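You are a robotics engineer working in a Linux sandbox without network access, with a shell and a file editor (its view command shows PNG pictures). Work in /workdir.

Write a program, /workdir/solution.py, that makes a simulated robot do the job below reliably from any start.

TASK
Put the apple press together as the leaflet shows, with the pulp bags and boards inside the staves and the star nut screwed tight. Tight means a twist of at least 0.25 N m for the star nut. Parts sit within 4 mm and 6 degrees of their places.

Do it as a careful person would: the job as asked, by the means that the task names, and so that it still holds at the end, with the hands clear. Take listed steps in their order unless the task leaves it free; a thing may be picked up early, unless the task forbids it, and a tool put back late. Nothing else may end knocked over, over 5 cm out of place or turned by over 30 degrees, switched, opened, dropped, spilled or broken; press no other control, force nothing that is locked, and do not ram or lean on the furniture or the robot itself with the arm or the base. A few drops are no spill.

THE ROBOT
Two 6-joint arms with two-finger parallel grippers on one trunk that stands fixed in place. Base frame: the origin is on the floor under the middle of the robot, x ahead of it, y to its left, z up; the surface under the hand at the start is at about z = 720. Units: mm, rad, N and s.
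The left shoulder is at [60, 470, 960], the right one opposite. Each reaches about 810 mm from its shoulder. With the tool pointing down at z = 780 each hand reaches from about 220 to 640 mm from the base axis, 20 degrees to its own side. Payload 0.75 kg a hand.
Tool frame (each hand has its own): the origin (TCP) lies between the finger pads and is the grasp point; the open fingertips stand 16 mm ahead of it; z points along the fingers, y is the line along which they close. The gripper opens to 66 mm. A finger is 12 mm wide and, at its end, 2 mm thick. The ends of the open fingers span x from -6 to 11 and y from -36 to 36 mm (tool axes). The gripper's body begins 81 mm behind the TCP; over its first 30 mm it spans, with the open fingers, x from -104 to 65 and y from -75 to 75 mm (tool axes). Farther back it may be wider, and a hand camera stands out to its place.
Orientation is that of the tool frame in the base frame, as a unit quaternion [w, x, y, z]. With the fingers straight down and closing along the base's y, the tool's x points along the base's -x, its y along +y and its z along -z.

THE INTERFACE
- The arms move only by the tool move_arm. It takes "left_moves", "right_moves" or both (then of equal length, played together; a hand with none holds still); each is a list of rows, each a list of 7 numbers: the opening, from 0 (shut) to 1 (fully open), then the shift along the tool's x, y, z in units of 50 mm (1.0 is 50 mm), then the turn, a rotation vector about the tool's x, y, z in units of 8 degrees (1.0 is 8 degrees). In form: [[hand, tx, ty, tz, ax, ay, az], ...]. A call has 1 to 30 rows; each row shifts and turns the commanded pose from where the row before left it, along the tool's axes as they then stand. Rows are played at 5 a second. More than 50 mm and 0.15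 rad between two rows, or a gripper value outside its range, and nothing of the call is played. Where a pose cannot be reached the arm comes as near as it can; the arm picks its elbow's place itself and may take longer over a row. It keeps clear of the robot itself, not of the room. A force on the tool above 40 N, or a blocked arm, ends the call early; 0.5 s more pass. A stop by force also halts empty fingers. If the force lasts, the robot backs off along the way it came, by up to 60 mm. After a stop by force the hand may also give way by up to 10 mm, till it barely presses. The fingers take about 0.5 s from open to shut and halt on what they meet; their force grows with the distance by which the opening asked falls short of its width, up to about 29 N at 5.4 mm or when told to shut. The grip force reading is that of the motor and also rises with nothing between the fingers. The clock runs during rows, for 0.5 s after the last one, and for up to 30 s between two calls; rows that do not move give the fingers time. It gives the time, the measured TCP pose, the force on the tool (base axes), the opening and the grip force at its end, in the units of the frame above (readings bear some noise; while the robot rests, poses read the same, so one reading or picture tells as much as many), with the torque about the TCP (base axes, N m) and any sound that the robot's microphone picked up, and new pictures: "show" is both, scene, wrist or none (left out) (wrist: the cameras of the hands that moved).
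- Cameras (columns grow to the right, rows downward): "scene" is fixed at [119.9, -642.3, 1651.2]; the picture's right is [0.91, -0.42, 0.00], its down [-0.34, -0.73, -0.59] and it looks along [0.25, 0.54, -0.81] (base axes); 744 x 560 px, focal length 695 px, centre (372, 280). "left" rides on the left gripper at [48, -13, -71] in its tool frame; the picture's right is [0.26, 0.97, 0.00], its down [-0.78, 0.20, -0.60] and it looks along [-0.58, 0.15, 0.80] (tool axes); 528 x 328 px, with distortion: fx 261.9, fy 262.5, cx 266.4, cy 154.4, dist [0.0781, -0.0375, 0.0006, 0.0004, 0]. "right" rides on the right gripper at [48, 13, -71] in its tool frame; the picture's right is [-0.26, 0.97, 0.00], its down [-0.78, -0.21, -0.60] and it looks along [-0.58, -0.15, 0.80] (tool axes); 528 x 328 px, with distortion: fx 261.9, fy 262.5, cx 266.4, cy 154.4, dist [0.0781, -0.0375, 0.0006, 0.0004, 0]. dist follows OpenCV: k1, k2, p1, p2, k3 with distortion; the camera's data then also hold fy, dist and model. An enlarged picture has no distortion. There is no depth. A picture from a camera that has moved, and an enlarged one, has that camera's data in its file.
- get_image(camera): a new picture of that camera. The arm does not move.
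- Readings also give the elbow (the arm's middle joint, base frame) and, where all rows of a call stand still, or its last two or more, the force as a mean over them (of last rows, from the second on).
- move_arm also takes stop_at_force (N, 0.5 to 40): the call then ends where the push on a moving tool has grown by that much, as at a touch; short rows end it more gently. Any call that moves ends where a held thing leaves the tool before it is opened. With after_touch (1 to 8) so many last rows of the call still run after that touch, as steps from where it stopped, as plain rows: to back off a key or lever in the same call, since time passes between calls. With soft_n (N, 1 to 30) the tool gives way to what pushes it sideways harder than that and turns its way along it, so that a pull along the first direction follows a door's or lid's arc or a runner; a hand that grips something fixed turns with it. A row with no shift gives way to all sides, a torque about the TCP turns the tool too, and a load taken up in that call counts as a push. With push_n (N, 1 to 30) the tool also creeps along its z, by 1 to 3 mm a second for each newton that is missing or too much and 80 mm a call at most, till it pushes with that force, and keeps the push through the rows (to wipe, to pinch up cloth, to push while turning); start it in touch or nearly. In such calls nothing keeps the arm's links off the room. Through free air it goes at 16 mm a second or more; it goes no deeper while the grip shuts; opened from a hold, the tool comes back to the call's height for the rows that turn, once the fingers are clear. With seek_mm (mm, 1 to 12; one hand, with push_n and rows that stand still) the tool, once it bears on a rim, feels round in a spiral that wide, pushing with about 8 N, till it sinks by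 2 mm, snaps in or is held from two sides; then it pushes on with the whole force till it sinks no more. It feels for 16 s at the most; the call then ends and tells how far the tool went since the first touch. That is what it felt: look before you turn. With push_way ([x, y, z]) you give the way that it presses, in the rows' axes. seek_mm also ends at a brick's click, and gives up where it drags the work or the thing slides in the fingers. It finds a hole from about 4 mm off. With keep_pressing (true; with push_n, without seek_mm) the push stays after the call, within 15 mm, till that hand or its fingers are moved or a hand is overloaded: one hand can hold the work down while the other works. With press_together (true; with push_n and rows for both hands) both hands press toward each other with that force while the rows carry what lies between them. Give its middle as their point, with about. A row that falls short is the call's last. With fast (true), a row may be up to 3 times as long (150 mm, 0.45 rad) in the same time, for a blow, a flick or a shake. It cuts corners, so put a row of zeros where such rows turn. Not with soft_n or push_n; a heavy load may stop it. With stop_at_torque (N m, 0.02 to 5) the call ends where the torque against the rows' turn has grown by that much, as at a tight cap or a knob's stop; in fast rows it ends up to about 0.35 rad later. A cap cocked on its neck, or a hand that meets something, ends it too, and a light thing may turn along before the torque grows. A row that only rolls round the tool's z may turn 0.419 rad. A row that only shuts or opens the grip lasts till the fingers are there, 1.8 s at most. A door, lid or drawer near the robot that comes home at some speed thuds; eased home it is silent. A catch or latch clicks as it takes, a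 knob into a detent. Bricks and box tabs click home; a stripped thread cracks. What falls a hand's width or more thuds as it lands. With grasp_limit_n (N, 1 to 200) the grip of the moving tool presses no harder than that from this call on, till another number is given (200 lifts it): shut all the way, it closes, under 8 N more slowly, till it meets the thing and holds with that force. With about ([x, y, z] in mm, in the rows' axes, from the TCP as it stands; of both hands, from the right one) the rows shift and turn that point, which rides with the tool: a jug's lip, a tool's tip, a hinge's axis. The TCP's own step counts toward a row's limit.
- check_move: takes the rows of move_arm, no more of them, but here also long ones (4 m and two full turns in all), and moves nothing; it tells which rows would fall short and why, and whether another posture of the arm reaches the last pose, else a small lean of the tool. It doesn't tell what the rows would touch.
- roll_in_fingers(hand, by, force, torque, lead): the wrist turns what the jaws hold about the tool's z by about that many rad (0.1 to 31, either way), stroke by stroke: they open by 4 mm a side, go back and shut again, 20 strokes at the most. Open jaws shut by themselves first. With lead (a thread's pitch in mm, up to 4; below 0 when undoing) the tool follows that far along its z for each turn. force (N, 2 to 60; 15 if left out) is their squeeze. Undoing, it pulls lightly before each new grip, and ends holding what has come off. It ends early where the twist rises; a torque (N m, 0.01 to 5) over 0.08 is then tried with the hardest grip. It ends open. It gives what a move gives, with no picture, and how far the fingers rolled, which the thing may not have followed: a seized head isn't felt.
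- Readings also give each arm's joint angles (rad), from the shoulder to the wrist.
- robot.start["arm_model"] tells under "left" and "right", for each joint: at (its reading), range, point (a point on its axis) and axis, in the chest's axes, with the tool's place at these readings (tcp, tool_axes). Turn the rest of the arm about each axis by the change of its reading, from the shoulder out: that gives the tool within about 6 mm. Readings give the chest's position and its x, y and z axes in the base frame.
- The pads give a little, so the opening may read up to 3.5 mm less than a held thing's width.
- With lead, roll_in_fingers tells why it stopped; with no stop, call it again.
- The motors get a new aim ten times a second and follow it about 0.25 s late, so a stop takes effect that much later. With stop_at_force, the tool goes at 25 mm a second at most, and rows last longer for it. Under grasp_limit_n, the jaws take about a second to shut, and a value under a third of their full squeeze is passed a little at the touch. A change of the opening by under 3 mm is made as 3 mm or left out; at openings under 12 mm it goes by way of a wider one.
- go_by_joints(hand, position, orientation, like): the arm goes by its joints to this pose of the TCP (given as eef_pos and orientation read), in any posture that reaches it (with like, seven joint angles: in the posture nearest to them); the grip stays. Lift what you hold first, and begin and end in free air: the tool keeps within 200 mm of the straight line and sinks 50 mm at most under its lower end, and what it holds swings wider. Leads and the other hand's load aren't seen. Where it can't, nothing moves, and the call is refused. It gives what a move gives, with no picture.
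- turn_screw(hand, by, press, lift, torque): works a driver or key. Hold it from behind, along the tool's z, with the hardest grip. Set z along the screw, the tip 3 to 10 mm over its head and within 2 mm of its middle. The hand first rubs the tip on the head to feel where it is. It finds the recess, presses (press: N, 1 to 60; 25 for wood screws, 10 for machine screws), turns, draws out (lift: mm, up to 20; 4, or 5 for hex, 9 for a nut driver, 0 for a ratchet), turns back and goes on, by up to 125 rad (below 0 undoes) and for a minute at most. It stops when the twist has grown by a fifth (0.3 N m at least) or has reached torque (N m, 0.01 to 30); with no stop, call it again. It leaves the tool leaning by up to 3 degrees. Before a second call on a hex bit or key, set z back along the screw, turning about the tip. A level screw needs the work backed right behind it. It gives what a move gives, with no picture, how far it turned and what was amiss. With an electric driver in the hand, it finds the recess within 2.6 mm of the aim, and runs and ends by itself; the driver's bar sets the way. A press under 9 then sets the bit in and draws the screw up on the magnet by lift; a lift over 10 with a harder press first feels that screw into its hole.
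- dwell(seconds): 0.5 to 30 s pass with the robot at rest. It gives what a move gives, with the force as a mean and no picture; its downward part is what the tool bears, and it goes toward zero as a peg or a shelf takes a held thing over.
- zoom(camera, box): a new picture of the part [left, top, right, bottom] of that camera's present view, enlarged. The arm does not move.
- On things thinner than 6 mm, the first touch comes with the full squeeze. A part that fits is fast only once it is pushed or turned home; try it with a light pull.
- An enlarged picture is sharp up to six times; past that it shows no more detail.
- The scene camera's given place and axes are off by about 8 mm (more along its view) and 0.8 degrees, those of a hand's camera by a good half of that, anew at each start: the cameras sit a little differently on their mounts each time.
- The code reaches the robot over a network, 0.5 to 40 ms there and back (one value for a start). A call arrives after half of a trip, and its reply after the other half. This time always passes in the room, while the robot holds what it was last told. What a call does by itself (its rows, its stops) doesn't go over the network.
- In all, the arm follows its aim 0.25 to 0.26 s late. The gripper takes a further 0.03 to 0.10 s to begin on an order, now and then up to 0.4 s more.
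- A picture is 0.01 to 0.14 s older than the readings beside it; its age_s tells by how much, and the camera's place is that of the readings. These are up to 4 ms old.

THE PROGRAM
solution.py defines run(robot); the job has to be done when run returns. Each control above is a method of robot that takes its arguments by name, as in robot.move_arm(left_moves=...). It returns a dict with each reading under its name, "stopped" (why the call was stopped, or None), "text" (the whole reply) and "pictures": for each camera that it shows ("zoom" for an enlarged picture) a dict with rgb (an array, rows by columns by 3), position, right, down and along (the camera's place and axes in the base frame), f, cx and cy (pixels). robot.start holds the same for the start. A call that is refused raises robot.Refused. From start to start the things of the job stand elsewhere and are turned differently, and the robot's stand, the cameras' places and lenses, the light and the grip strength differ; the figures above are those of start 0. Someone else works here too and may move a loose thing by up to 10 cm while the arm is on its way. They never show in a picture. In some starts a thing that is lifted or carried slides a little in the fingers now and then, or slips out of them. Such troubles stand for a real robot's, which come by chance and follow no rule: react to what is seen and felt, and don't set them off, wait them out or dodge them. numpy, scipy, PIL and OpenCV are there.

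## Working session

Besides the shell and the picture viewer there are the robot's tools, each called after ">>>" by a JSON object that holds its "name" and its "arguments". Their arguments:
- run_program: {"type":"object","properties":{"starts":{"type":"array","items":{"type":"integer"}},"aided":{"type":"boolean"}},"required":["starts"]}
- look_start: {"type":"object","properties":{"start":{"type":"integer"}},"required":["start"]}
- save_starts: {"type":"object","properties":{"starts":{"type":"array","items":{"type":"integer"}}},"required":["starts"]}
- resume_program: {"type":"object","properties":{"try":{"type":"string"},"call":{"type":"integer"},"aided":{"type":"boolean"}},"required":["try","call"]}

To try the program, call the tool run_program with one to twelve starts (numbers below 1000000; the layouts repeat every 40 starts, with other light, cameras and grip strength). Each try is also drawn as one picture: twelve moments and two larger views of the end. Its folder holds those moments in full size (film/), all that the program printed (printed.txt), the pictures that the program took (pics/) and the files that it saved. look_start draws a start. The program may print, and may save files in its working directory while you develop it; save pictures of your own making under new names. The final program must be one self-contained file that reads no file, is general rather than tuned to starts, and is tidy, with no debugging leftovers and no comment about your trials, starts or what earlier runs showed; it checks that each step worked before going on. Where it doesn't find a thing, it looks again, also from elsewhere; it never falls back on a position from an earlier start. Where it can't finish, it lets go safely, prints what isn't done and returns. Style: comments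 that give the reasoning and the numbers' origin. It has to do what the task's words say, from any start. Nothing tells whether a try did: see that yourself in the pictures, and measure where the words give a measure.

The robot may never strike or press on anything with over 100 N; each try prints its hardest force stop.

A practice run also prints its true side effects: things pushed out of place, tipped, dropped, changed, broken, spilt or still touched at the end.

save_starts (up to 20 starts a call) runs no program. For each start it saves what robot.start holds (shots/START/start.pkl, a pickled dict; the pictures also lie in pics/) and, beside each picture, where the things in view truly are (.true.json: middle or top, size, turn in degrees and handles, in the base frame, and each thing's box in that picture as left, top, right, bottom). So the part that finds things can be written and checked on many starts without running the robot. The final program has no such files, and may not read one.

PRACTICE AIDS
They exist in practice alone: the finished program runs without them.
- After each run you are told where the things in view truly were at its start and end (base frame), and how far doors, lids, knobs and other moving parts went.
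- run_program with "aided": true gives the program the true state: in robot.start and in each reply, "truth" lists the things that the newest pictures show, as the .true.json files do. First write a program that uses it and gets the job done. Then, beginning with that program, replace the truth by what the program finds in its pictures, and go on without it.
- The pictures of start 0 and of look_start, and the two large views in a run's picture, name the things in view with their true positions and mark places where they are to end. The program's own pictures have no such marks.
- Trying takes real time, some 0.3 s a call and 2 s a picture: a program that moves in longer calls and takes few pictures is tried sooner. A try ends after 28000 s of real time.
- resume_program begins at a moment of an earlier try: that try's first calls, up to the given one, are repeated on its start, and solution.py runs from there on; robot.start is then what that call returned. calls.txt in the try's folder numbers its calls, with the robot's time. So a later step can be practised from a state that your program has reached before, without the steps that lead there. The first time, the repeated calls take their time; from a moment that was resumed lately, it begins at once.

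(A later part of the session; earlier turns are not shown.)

```bash
cd /workdir; wc -l src/*.py
```

```text
   100 src/p10_geometry.py
   165 src/p15_bodies.py
    73 src/p20_kinematics.py
   126 src/p30_shapes.py
   132 src/p40_belief.py
   302 src/p45_pictures.py
   241 src/p50_arm.py
   157 src/p60_cell.py
    73 src/p65_search.py
   179 src/p70_grasps.py
   367 src/p72_survey.py
   151 src/p74_plans.py
   275 src/p75_hands.py
   212 src/p90_job.py
  2553 total
```

```bash
cd /workdir; cat src/p10_geometry.py src/p15_bodies.py src/p20_kinematics.py
```

```text
import copy
import math
from functools import cached_property
import numpy as np
import cv2
from scipy import ndimage
from scipy.optimize import linear_sum_assignment
from scipy.spatial.transform import Rotation

# ---------------------------------------------------------------- geometry
# A pose is a 4 x 4 matrix, in mm.  Angles are in rad unless a name says deg.

X, Y, Z = np.eye(3)
rad = math.radians


def unit(v):
    return np.asarray(v, float) / np.linalg.norm(v)


def rot(v):
    """Rotation matrix of a rotation vector."""
    x, y, z = (float(c) for c in v)
    a = math.sqrt(x * x + y * y + z * z)
    if a < 1e-12:
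        return np.eye(3)
    k = np.array([[0, -z, y], [z, 0, -x], [-y, x, 0]]) / a
    return np.eye(3) + math.sin(a) * k + (1 - math.cos(a)) * k @ k


def rotvec(R):
    return Rotation.from_matrix(R[:3, :3]).as_rotvec()


def pose(p=(0, 0, 0), R=None):
    T = np.eye(4)
    T[:3, 3] = p
    if R is not None:
        T[:3, :3] = R
    return T


def shift(x=0.0, y=0.0, z=0.0):
    return pose((x, y, z))


def turn(axis, angle):
    return pose(R=rot(axis * angle))


def inv(T):
    return pose(-T[:3, :3].T @ T[:3, 3], T[:3, :3].T)


def apply(T, points):
    return np.asarray(points, float) @ T[:3, :3].T + T[:3, 3]


def nudged(T, d):
    """T shifted by d[:3] and turned by d[3:] about its own origin, in the outer axes."""
    return pose(T[:3, 3] + d[:3], rot(d[3:]) @ T[:3, :3])


def difference(A, B):
    """The six numbers that nudge B onto A."""
    return np.r_[A[:3, 3] - B[:3, 3], rotvec(A[:3, :3] @ B[:3, :3].T)]


def apart(A, B):
    """Distance (mm) and angle (degrees) between two poses."""
    d = difference(A, B)
    return np.linalg.norm(d[:3]), math.degrees(np.linalg.norm(d[3:]))


def heading(T):
    return math.atan2(T[1, 0], T[0, 0])


def lean(T):
    """Degrees between a pose's z axis and the vertical."""
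    return math.degrees(math.acos(np.clip(T[2, 2], -1, 1)))


def wrap(angle, period=2 * math.pi):
    return (angle + period / 2) % period - period / 2


def skew(v):
    return np.array([[0, -v[2], v[1]], [v[2], 0, -v[0]], [-v[1], v[0], 0]])


def adjoint(T):
    """Takes a small motion (shift, turn) in a pose's own axes to the same motion about the outer origin."""
    R = T[:3, :3]
    return np.block([[R, skew(T[:3, 3]) @ R], [np.zeros((3, 3)), R]])


def moved(T, d):
    """T after the small motion d (shift, turn) in its own axes."""
    return T @ pose(d[:3], rot(d[3:6]))


# ------------------------------------------------------------------ bodies

def loft(rings, closed=False):
    """Four-cornered faces between successive rings of points (each counterclockwise, bottom up)."""
    a = np.array(rings, float)
    if not closed:
        first, last = (np.broadcast_to(r.mean(0), r.shape)[None] for r in (a[0], a[-1]))
        a = np.concatenate([first, a, last])
    else:
        a = np.concatenate([a, a[:1]])
    b = np.roll(a, -1, 1)
    return np.stack([a[:-1], b[:-1], b[1:], a[1:]], 2).reshape(-1, 4, 3)


def ring(outline, z):
    outline = np.asarray(outline, float)
    return np.c_[outline, np.full(len(outline), z)]


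def circle(r, n=32):
    a = np.arange(n) * 2 * math.pi / n
    return r * np.c_[np.cos(a), np.sin(a)]


def oblong(x0, x1, y0, y1):
    return np.array([[x1, y0], [x1, y1], [x0, y1], [x0, y0]], float)


def rectangle(dx, dy):
    return oblong(-dx / 2, dx / 2, -dy / 2, dy / 2)


def lathe(profile, n=32, closed=False):
    return loft([ring(circle(r, n), z) for r, z in profile], closed)


def prism(outline, z0, z1):
    return loft([ring(outline, z0), ring(outline, z1)])


def box(x0, x1, y0, y1, z0, z1):
    return prism(oblong(x0, x1, y0, y1), z0, z1)


def face_normals(quads):
    """Unit normals of the faces that have an area, and which those are."""
    normals = np.cross(quads[:, 2] - quads[:, 0], quads[:, 3] - quads[:, 1])
    size = np.linalg.norm(normals, axis=1)
    return normals[size > 1e-6] / size[size > 1e-6, None], size > 1e-6


class Mesh:
    """What a camera sees of a rigid thing: its faces, and points along its edges with the two faces at each.

    Its sharp edges are in truth rounded off with the radius `rounding`.  Those inside its outline are often
    faint, so they count only for the share `relief`.
    """

    def __init__(self, *solids, spacing=3.0, rounding=0.0, relief=0.6):
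        quads, self.relief = np.concatenate(solids), relief
        self.normals, real = face_normals(quads)
        self.quads = quads[real]
        owner = np.concatenate([np.full(len(s), k) for k, s in enumerate(solids)])[real]
        self.corners = np.unique(self.quads.reshape(-1, 3), axis=0)
        self.middle = (self.corners.min(0) + self.corners.max(0)) / 2
        self.radius = np.linalg.norm(self.corners - self.middle, axis=1).max()
        waiting, samples = {}, []
        for face, quad in enumerate(np.round(self.quads, 4) + 0.0):
            for a, b in zip(quad, np.roll(quad, -1, 0)):
                other = waiting.pop((owner[face], b.tobytes(), a.tobytes()), None)
                length = np.linalg.norm(b - a)
                if other is None:
                    waiting[owner[face], a.tobytes(), b.tobytes()] = face
                elif length > 0.3 and self.normals[face] @ self.normals[other] < 0.9999:
                    n = max(1, round(length / spacing))
                    samples += [[*(a + (b - a) * (k + 0.5) / n), *((b - a) / length), length / n,
                                 *self.normals[face], *self.normals[other]] for k in range(n)]
        s = np.array(samples)
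        self.points, self.tangents, self.lengths = s[:, :3], s[:, 3:6], s[:, 6]
        self.side_a, self.side_b = s[:, 7:10], s[:, 10:]
        # Faces that meet at under 32 degrees stand for a smooth surface: they show only as an outline.
        self.sharp = (self.side_a * self.side_b).sum(1) < 0.85
        both = self.side_a + self.side_b
        self.outward = both / (np.linalg.norm(both, axis=1, keepdims=True) + 1e-9)
        self.rounding = rounding * self.sharp[:, None]
        self.cores = self.points - self.rounding * both / np.maximum((both ** 2).sum(1, keepdims=True) / 2, 0.5)

    def edges_from(self, eye):
        """Indices of the edge points that face an eye, and whether each lies on the outline."""
        a, b = (((eye - self.points) * side).sum(1) > 0 for side in (self.side_a, self.side_b))
        shown = np.flatnonzero((a != b) | (self.sharp & a))
        return shown, (a != b)[shown]

    def rounded(self, index, outer, eye):
        """Where those edge points seem to be: an outline runs where the view grazes the rounding."""
        grazing = np.cross(self.tangents[index], self.points[index] - eye)
        grazing *= (np.sign((grazing * self.outward[index]).sum(1)) / (np.linalg.norm(grazing, axis=1) + 1e-9))[:, None]
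        return self.cores[index] + self.rounding[index] * np.where(outer[:, None], grazing, self.outward[index])


def hidden(points, bodies):
    """Which points (seen from the origin) lie behind a face of one of the (body, pose) pairs."""
    out = np.zeros(len(points), bool)
    rays = points.astype(np.float32)
    lengths = np.linalg.norm(points, axis=1)
    for body, T in bodies:
        middle = apply(T, body.middle)
        along = np.clip(points @ middle / lengths, 0, lengths)
        near = np.flatnonzero((middle @ middle - 2 * along * (points @ middle) / lengths + along ** 2
                               < body.radius ** 2) & ~out)
        if len(near):
            quads, normals = apply(T, body.quads), body.normals @ T[:3, :3].T
            level = (normals * quads[:, 0]).sum(1)
            quads, normals, level = (a[level < 0] for a in (quads, normals, level))
            sides = np.cross(np.roll(quads, -1, 1), quads).astype(np.float32)
            hit = normals.astype(np.float32) @ rays[near].T < (level - 0.15)[:, None]
            for k in range(4):
                hit &= sides[:, k] @ rays[near].T >= 0
            out[near] = hit.any(0)
    return out


def directions(vectors, most):
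    """Up to `most` distinct directions among the vectors, the longest first."""
    kept = []
    for v in sorted(vectors, key=lambda v: -v @ v):
        if v @ v > 1e-6 and len(kept) < most and all(abs(unit(v) @ k) < 0.999 for k in kept):
            kept.append(unit(v))
    return np.array(kept)


class Solid(Mesh):
    """A convex piece of a thing or of the robot, for working out clearances."""

    def __init__(self, quads):
        super().__init__(quads, spacing=1000.0)
        self.axes = directions(self.normals, 30)
        self.edges = directions(self.tangents * self.lengths[:, None], 7)


class Placed:
    """Solids at their poses, with upright boxes round them to pass over the distant ones quickly."""

    def __init__(self, pairs):
        self.pairs = pairs
        self.corners = [apply(T, s.corners) for s, T in pairs]
        self.low = np.array([c.min(0) for c in self.corners]).reshape(-1, 3)
        self.high = np.array([c.max(0) for c in self.corners]).reshape(-1, 3)

    def gap(self, other, enough):
        """The least distance to another set (below 0: overlap), or `enough` if it is more than that."""
        boxes = np.maximum(self.low[:, None] - other.high, other.low - self.high[:, None]).max(2)
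        for i, j in zip(*np.nonzero(boxes < enough)):
            (a, A), (b, B) = self.pairs[i], other.pairs[j]
            # Two convex solids are parted along a face's normal or across two edges, if at all.
            u, v = a.edges @ A[:3, :3].T, b.edges @ B[:3, :3].T
            across = (u[:, None, [1, 2, 0]] * v[:, [2, 0, 1]] - u[:, None, [2, 0, 1]] * v[:, [1, 2, 0]]).reshape(-1, 3)
            across /= np.sqrt((across ** 2).sum(1, keepdims=True)) + 1e-9
            axes = np.concatenate([a.axes @ A[:3, :3].T, b.axes @ B[:3, :3].T, across]).T
            p, q = self.corners[i] @ axes, other.corners[j] @ axes
            parted = np.maximum(p.min(0) - q.max(0), q.min(0) - p.max(0))[(axes ** 2).sum(0) > 0.9].max()
            enough = min(enough, max(parted, boxes[i, j]))
        return enough


# -------------------------------------------------------------- kinematics
# Link lengths and ranges are those of robot.start["arm_model"], turned back to zero angles.
# Joints: waist, shoulder, elbow, forearm roll, wrist pitch, tool roll.  The left arm's three
# roll axes point the other way; `sign` is -1 for it and +1 for the right arm.

LINKS = np.array([[0, 0, 0], [0, 0, 0], [59.55, 0, 300], [0, 0, 200], [0, 0, 100], [0, 0, 104.7]])
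TCP_BEYOND_ROLL = 95.0
WRIST_TO_TCP = 199.7
Q_LOW = np.array([-1.9, -1.2, 0.42, -2.6, 0.22, -2.93])     # inside the ranges, and off the stretched
Q_HIGH = np.array([1.9, 1.17, 2.9, 2.6, 2.1, 2.93])         # elbow and the straight wrist
# (link, kg, centre of mass): typical of this class of arm; only the proportions matter.
MASSES = [(1, 0.79, (21, 0, 226)), (2, 0.32, (0, 0, 106)), (3, 0.41, (0, 0, 51)),
          (4, 0.12, (-10, 0, 47)), (5, 0.84, (-17, 0, 5))]


def shoulder(sign):
    return np.array([60.0, -470.0 * sign, 960.0])


def link_frames(sign, q):
    """Poses of the six links and, last, of the tool, for angles of shape (..., 6)."""
    q = np.asarray(q, float)
    T = pose(shoulder(sign))
    frames = []
    for j in range(6):
        a, b, angle = (0, 1, sign * q[..., j]) if j in (0, 3, 5) else (2, 0, q[..., j])
        step = np.tile(pose(LINKS[j]), q.shape[:-1] + (1, 1))
        step[..., a, a] = step[..., b, b] = np.cos(angle)
        step[..., b, a] = np.sin(angle)
        step[..., a, b] = -np.sin(angle)
        T = T @ step
        frames.append(T)
    return frames + [T @ shift(z=TCP_BEYOND_ROLL)]


def forward(sign, q):
    return link_frames(sign, q)[-1]


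def joint_twists(sign, q):
    """6 x 6: the tool's twist about the base origin (shift, turn) for a unit turn of each joint."""
    frames = link_frames(sign, q)
    axes = [sign * F[:3, 2] if j in (0, 3, 5) else F[:3, 1] for j, F in enumerate(frames[:6])]
    return np.array([np.r_[skew(F[:3, 3]) @ a, a] for F, a in zip(frames, axes)]).T


def weight_torques(sign, q):
    """Torque (N m) of the arm's own weight about each joint."""
    frames, twists = link_frames(sign, q), joint_twists(sign, q)
    torques = np.zeros(6)
    for link, kg, centre in MASSES:
        x, y, _ = apply(frames[link], centre)
        torques[:link + 1] -= 9.81e-3 * kg * (twists[2] + y * twists[3] - x * twists[4])[:link + 1]
    return torques


def inverse(sign, T):
    """Joint angles (elbow up, wrist bent down) for tool poses of shape (..., 4, 4)."""
    w = T[..., :3, 3] - WRIST_TO_TCP * T[..., :3, 2] - shoulder(sign)
    upper, crank = math.hypot(59.55, 300), math.atan2(59.55, 300)
    bend = np.arccos(np.clip(((w ** 2).sum(-1) - upper ** 2 - 300 ** 2) / (600 * upper), -1, 1))
    q = np.zeros(w.shape[:-1] + (6,))
    q[..., 0] = sign * np.arctan2(w[..., 1], w[..., 0])
    q[..., 1] = (np.arctan2(np.hypot(w[..., 0], w[..., 1]), w[..., 2]) - crank
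                 - np.arctan2(300 * np.sin(bend), upper + 300 * np.cos(bend)))
    q[..., 2] = bend + crank
    M = np.swapaxes(link_frames(sign, q)[2][..., :3, :3], -1, -2) @ T[..., :3, :3]
    q[..., 3] = sign * np.arctan2(M[..., 1, 2], M[..., 0, 2])
    q[..., 4] = np.arccos(np.clip(M[..., 2, 2], -1, 1))
    q[..., 5] = sign * np.arctan2(M[..., 2, 1], -M[..., 2, 0])
    return q
```

```bash
cd /workdir; cat src/p30_shapes.py src/p40_belief.py
```

```text
# ------------------------------------------------------------------ shapes
# Sizes are those of the parts themselves, measured in calibrated close-up pictures.  A part's origin
# is the middle of its underside as it stands in the finished press (the pan's: on the table).

TABLE = 720.0           # table top, from the robot's description
BOARD_TOP = 729.0       # the parts are laid out on and beside two 9 mm work boards
FLOOR = 30.0            # the pan's floor, over the table
POCKET_RADIUS = 61.0    # twelve pockets, every 30 degrees from the rib
POCKET_TOP = 48.5
SPINDLE_TOP = 180.0
STAVE_LENGTH = 120.0
PITCH = 2.0             # of the spindle's thread


class Kind:
    """A sort of thing: its look (mesh, colour), the convex solids that it fills, and the ways it can lie.

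    Each of `rests` is (turn about x, turn about z before that, turn after which it looks the same), in degrees.
    The mesh is true to about `vague` mm, which no number of edges in a picture can make up for.
    """

    def __init__(self, name, colour, rests, faces, solids=None, vague=0.3, **look):
        self.name, self.colour, self.vague = name, colour, vague
        self.mesh = Mesh(*faces, **look)
        self.solids = [Solid(s) for s in (faces if solids is None else solids)]
        self.rests = [(self.resting(turn(X, rad(over)) @ turn(Z, rad(round_z))), rad(period))
                      for over, round_z, period in rests]

    def resting(self, T):
        """The pose T, shifted so that the thing stands on the origin."""
        x, y, _ = apply(T, self.mesh.middle)
        return shift(-x, -y, -apply(T, self.mesh.corners)[:, 2].min()) @ T


def half_round(r, flat, n):
    a = np.linspace(math.asin(flat / r), math.pi - math.asin(flat / r), n)
    return r * np.c_[np.cos(a), np.sin(a)]


def bored_disc(r, height):
    return lathe([(r, 0), (r, height), (8.7, height), (6.7, height - 2), (6.7, 0)], 32, closed=True)


def fence(inner, outer, z0, z1):
    return loft([ring(outer, z0), ring(outer, z1), ring(inner, z1), ring(inner, z0)], closed=True)


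def pan_kind():
    """Its rib lies along x and its spout points along -y; what is drawn of it looks the same every 30 degrees."""
    pocket = fence(rectangle(10.5, 22.5), rectangle(17.5, 29.6), FLOOR, POCKET_TOP)
    faces = [lathe([(87, 24), (91.2, 45.8), (90.7, 45.8), (84.5, FLOOR)], 48),
             lathe([(6, FLOOR), (6, SPINDLE_TOP - 1), (5, SPINDLE_TOP)], 16)]
    faces += [apply(turn(Z, rad(30 * k)) @ shift(POCKET_RADIUS), pocket) for k in range(12)]
    solids = [lathe([(94, 0), (94, POCKET_TOP)], 16), lathe([(6.2, FLOOR), (6.2, SPINDLE_TOP)], 12),
              box(-8, 8, -116, -90, 0, 40)]
    return Kind("pan", "red", [(0, 0, 30)], faces, solids, vague=0.15)


LUGS = [box(x - 3.5, x + 3.5, -12.5, 12.5, 20, 45) for x in (66, -66)]


def hoop_kind():
    """A skirt that goes round the staves, a rim that lies on them, and two lugs on its x axis."""
    band = lathe([(72.5, 0), (72.5, 20), (55, 20), (55, 17), (69, 17), (69, 0)], 48, closed=True)
    sectors = [apply(turn(Z, rad(30 * k)), prism([[73, -19.5], [73, 19.5], [54, 14.5], [54, -14.5]], 0, 20))
               for k in range(12)]
    return Kind("hoop", "red", [(0, 0, 180)], [band] + LUGS, sectors + LUGS, vague=0.4)


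def nut_kind():
    a = np.arange(36) * rad(10)
    star = ((24.5 + 3.7 * np.cos(6 * a)) * np.array([np.cos(a), np.sin(a)])).T
    hub = lathe([(14, 0), (14, 14)], 16)
    return Kind("nut", "black", [(0, 0, 60), (180, 0, 60), (90, 0, 360), (53, 0, 360)],
                [prism(star, 14, 28), hub], [prism(star[::6], 14, 28), hub], vague=0.6, spacing=2.0, relief=0.15)


PAN, HOOP, NUT = pan_kind(), hoop_kind(), nut_kind()
STAVE = Kind("stave", "oak", [(90, 90, 180), (90, 0, 180)], [box(-5, 5, -11, 11, 0, STAVE_LENGTH)],
             vague=0.2, spacing=2.5, rounding=1.5)
BAG = Kind("bag", "cream", [(0, 0, 360), (90, 0, 180), (90, 180, 180), (90, 162, 360)],
           [prism(half_round(50, 9, 21), 0, 85)], [prism(half_round(50, 9, 11), 0, 85)], vague=0.6, rounding=4.0)
BOARD = Kind("board", "oak", [(0, 0, 360)], [prism(half_round(52, 8, 21), 0, 16)],
             [prism(half_round(52, 8, 11), 0, 16)], rounding=1.2)
BLOCK = Kind("block", "walnut", [(0, 0, 1), (90, 0, 180)], [bored_disc(28, 28.5)], [prism(circle(28, 16), 0, 28.5)])
WASHER = Kind("washer", "grey", [(0, 0, 1)], [bored_disc(21, 12)], [prism(circle(21, 16), 0, 12)])

# The staves wait in two rows of six sockets.
SOCKETS = [shift(x, y) for x in (-31, 31) for y in range(-110, 111, 44)]
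RACK = Kind("rack", "oak", [(0, 0, 180)], [apply(T, STAVE.mesh.quads) for T in SOCKETS], spacing=5.0, rounding=1.5)
TRAY = Kind("rack's board", "beech", [], [apply(T, fence(rectangle(13, 26), rectangle(19, 32), 0, 10)) for T in SOCKETS],
            [box(-60, 250, -135, 135, TABLE - BOARD_TOP, 0), box(-41, -21, -127, 127, 0, 11),
             box(21, 41, -127, 127, 0, 11)], spacing=6.0)
MAT = Kind("work board", "beech", [(0, 0, 90)], [prism(rectangle(270, 270), 0, BOARD_TOP - TABLE)], spacing=6.0)
# An A3 card that leans back by 30 degrees on a foot.
LEAFLET = Kind("leaflet", "white", [(0, 0, 360)],
               [loft([ring(oblong(x - 2, x + 2, -211, 211), z) for x, z in ((0, 0), (147, 257))])],
               [loft([ring(oblong(-4, 195, -214, 214), 0), ring(oblong(143, 153, -214, 214), 260)])], spacing=10.0)


def finger(side):
    sections = [(-75, -21, 21, 6, 27), (-43, -27, 27, 5, 27), (16, -2, 8, 0, 1.5)]     # z, x from, to, y from, to
    return Solid(loft([ring(oblong(x0, x1, *sorted((side * y0, side * y1))), z) for z, x0, x1, y0, y1 in sections]))


FULL_OPENING = 66.0
FINGERS = [finger(1), finger(-1)]
# In the tool's axes: the fingers' rail, the gripper's body, and the housings on either side of it.
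PALM = [Solid(b) for b in (box(-20, 20, -75, 75, -100, -73), box(-40, 30, -38, 38, -175, -90),
                           box(-118, -30, -24, 24, -140, -92))]
CAMERA_HOUSING = Solid(box(20, 63, -27, 27, -100, -72))
# In the axes of the links: turret, upper arm, the two halves of the forearm, wrist.
LIMBS = [Solid(b) for b in (box(-50, 50, -62, 62, -127, 35), box(-30, 75, -52, 52, 0, 325),
                            box(-30, 30, -50, 50, -20, 200), box(-30, 30, -38, 38, 0, 115),
                            box(-25, 25, -36, 36, -20, 50))]


def hand_solids(T, opening):
    fingers = [(f, T @ shift(y=side * opening / 2)) for f, side in zip(FINGERS, (1, -1))]
    return fingers + [(s, T) for s in PALM + [CAMERA_HOUSING]]


def arm_solids(frames, opening):
    return hand_solids(frames[-1], opening) + list(zip(LIMBS[1:], frames[1:]))


# ------------------------------------------------------------------ belief
# The arms and cameras are some millimetres and degrees from where they read, anew at each start, while a
# stave has under a millimetre of play in its pocket.  So one Kalman filter holds the errors of both arms,
# all three cameras and every thing, and each picture of anything known corrects them all.

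class Belief:
    """Covariance of all errors.  Each owner keeps its own values and takes corrections by correct()."""

    def __init__(self):
        self.P = np.zeros((0, 0))
        self.owners = []

    def join(self, owner, spread):
        n = len(self.P)
        self.P = np.pad(self.P, (0, len(spread)))
        self.owners.append(owner)
        block = slice(n, n + len(spread))
        self.restart(block, np.diag(np.square(spread)))
        return block

    def restart(self, block, covariance):
        self.P[block, :] = self.P[:, block] = 0
        self.P[block, block] = covariance

    def fade(self, block, keep, spread):
        """Keep so much of what is known of these errors; the rest is drawn anew."""
        self.P[block, :] *= keep[:, None]
        self.P[:, block] *= keep
        self.P[block, block] += np.diag(np.square(spread) * (1 - keep ** 2))

    def learn(self, A, noise, H, b):
        """Take in evidence (information H, gradient b) on the quantities A @ errors + noise."""
        PA = self.P @ A.T
        gain = PA @ np.linalg.inv(np.eye(len(b)) + H @ (A @ PA + noise))
        self.P -= gain @ H @ PA.T
        self.P = (self.P + self.P.T) / 2
        correction = gain @ b
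        for owner in self.owners:
            owner.correct(correction[owner.block])


def spread(mm, deg):
    """Six standard deviations, from one or three each for shift and turn."""
    return np.r_[np.broadcast_to(mm, 3), np.radians(np.broadcast_to(deg, 3))]


class Thing:
    """A thing in the room.  If a hand or the pan carries it, `local` is its pose in that one's axes."""

    def __init__(self, belief, kind, T, doubt):
        self.belief, self.kind, self.local, self.carrier = belief, kind, T, None
        self.block = belief.join(self, doubt)
        self.seat = None

    @property
    def T(self):
        return self.local if self.carrier is None else self.carrier.T @ self.local

    @property
    def middle(self):
        return apply(self.T, self.kind.mesh.middle)

    @property
    def holder(self):
        """The arm that holds it, if any."""
        return None if isinstance(self.carrier, Thing) else self.carrier

    def correct(self, d):
        self.local = moved(self.local, d)

    def put(self, T, doubt, carrier=None):
        """Believe it anew at T, give or take `doubt`."""
        self.carrier = carrier
        self.local = T if carrier is None else inv(carrier.T) @ T
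        self.belief.restart(self.block, 0)
        self.loosen(doubt)

    def relabel(self, S):
        """Move its axes by S, as between two poses in which it looks the same."""
        A, P = adjoint(inv(S)), self.belief.P
        self.local = self.local @ S
        P[self.block] = A @ P[self.block]
        P[:, self.block] = P[:, self.block] @ A.T

    def loosen(self, doubt, about=None):
        """Allow that it has moved by `doubt` in the frame `about`, or else in the base axes about its middle."""
        A = adjoint(inv(self.T) @ (pose(self.middle) if about is None else about)) * doubt
        self.belief.P[self.block, self.block] += A @ A.T

    def twist(self):
        """How its motion about the base origin depends on the errors."""
        A = np.zeros((6, len(self.belief.P))) if self.carrier is None else self.carrier.twist()
        A[:, self.block] = adjoint(self.T)
        return A

    def solids(self, T=None):
        T = self.T if T is None else T
        return [(s, T) for s in self.kind.solids]


def camera_pose(picture):
    u, _, v = np.linalg.svd(np.array([picture["right"], picture["down"], picture["along"]], float).T)
    return pose(picture["position"], u @ v)


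class Camera:
    """The scene camera, or that of an arm (then `mount` is its pose in the tool's axes)."""

    def __init__(self, belief, name, picture, arm=None):
        self.belief, self.name, self.arm = belief, name, arm
        self.mount = camera_pose(picture) if arm is None else inv(arm.tool) @ camera_pose(picture)
        self.f, self.centre = picture["f"], np.array([picture["cx"], picture["cy"]], float)
        self.size = np.array(picture["rgb"].shape[1::-1])
        self.scale, self.cast = 0.0, None
        # The mounts' errors as the robot's description gives them, and a little on the focal length.
        self.doubt = np.r_[spread((8, 8, 14), 0.9) if arm is None else spread((3.5, 3.5, 7), 0.4), 0.003]
        self.block = belief.join(self, self.doubt)

    @property
    def T(self):
        return self.mount if self.arm is None else self.arm.tool @ self.mount

    def correct(self, d):
        self.mount = moved(self.mount, d)
        self.scale += d[6]

    def twist(self):
        A = np.zeros((6, len(self.belief.P))) if self.arm is None else self.arm.twist()
        A[:, self.block.start:self.block.stop - 1] = adjoint(self.T)
        return A
```

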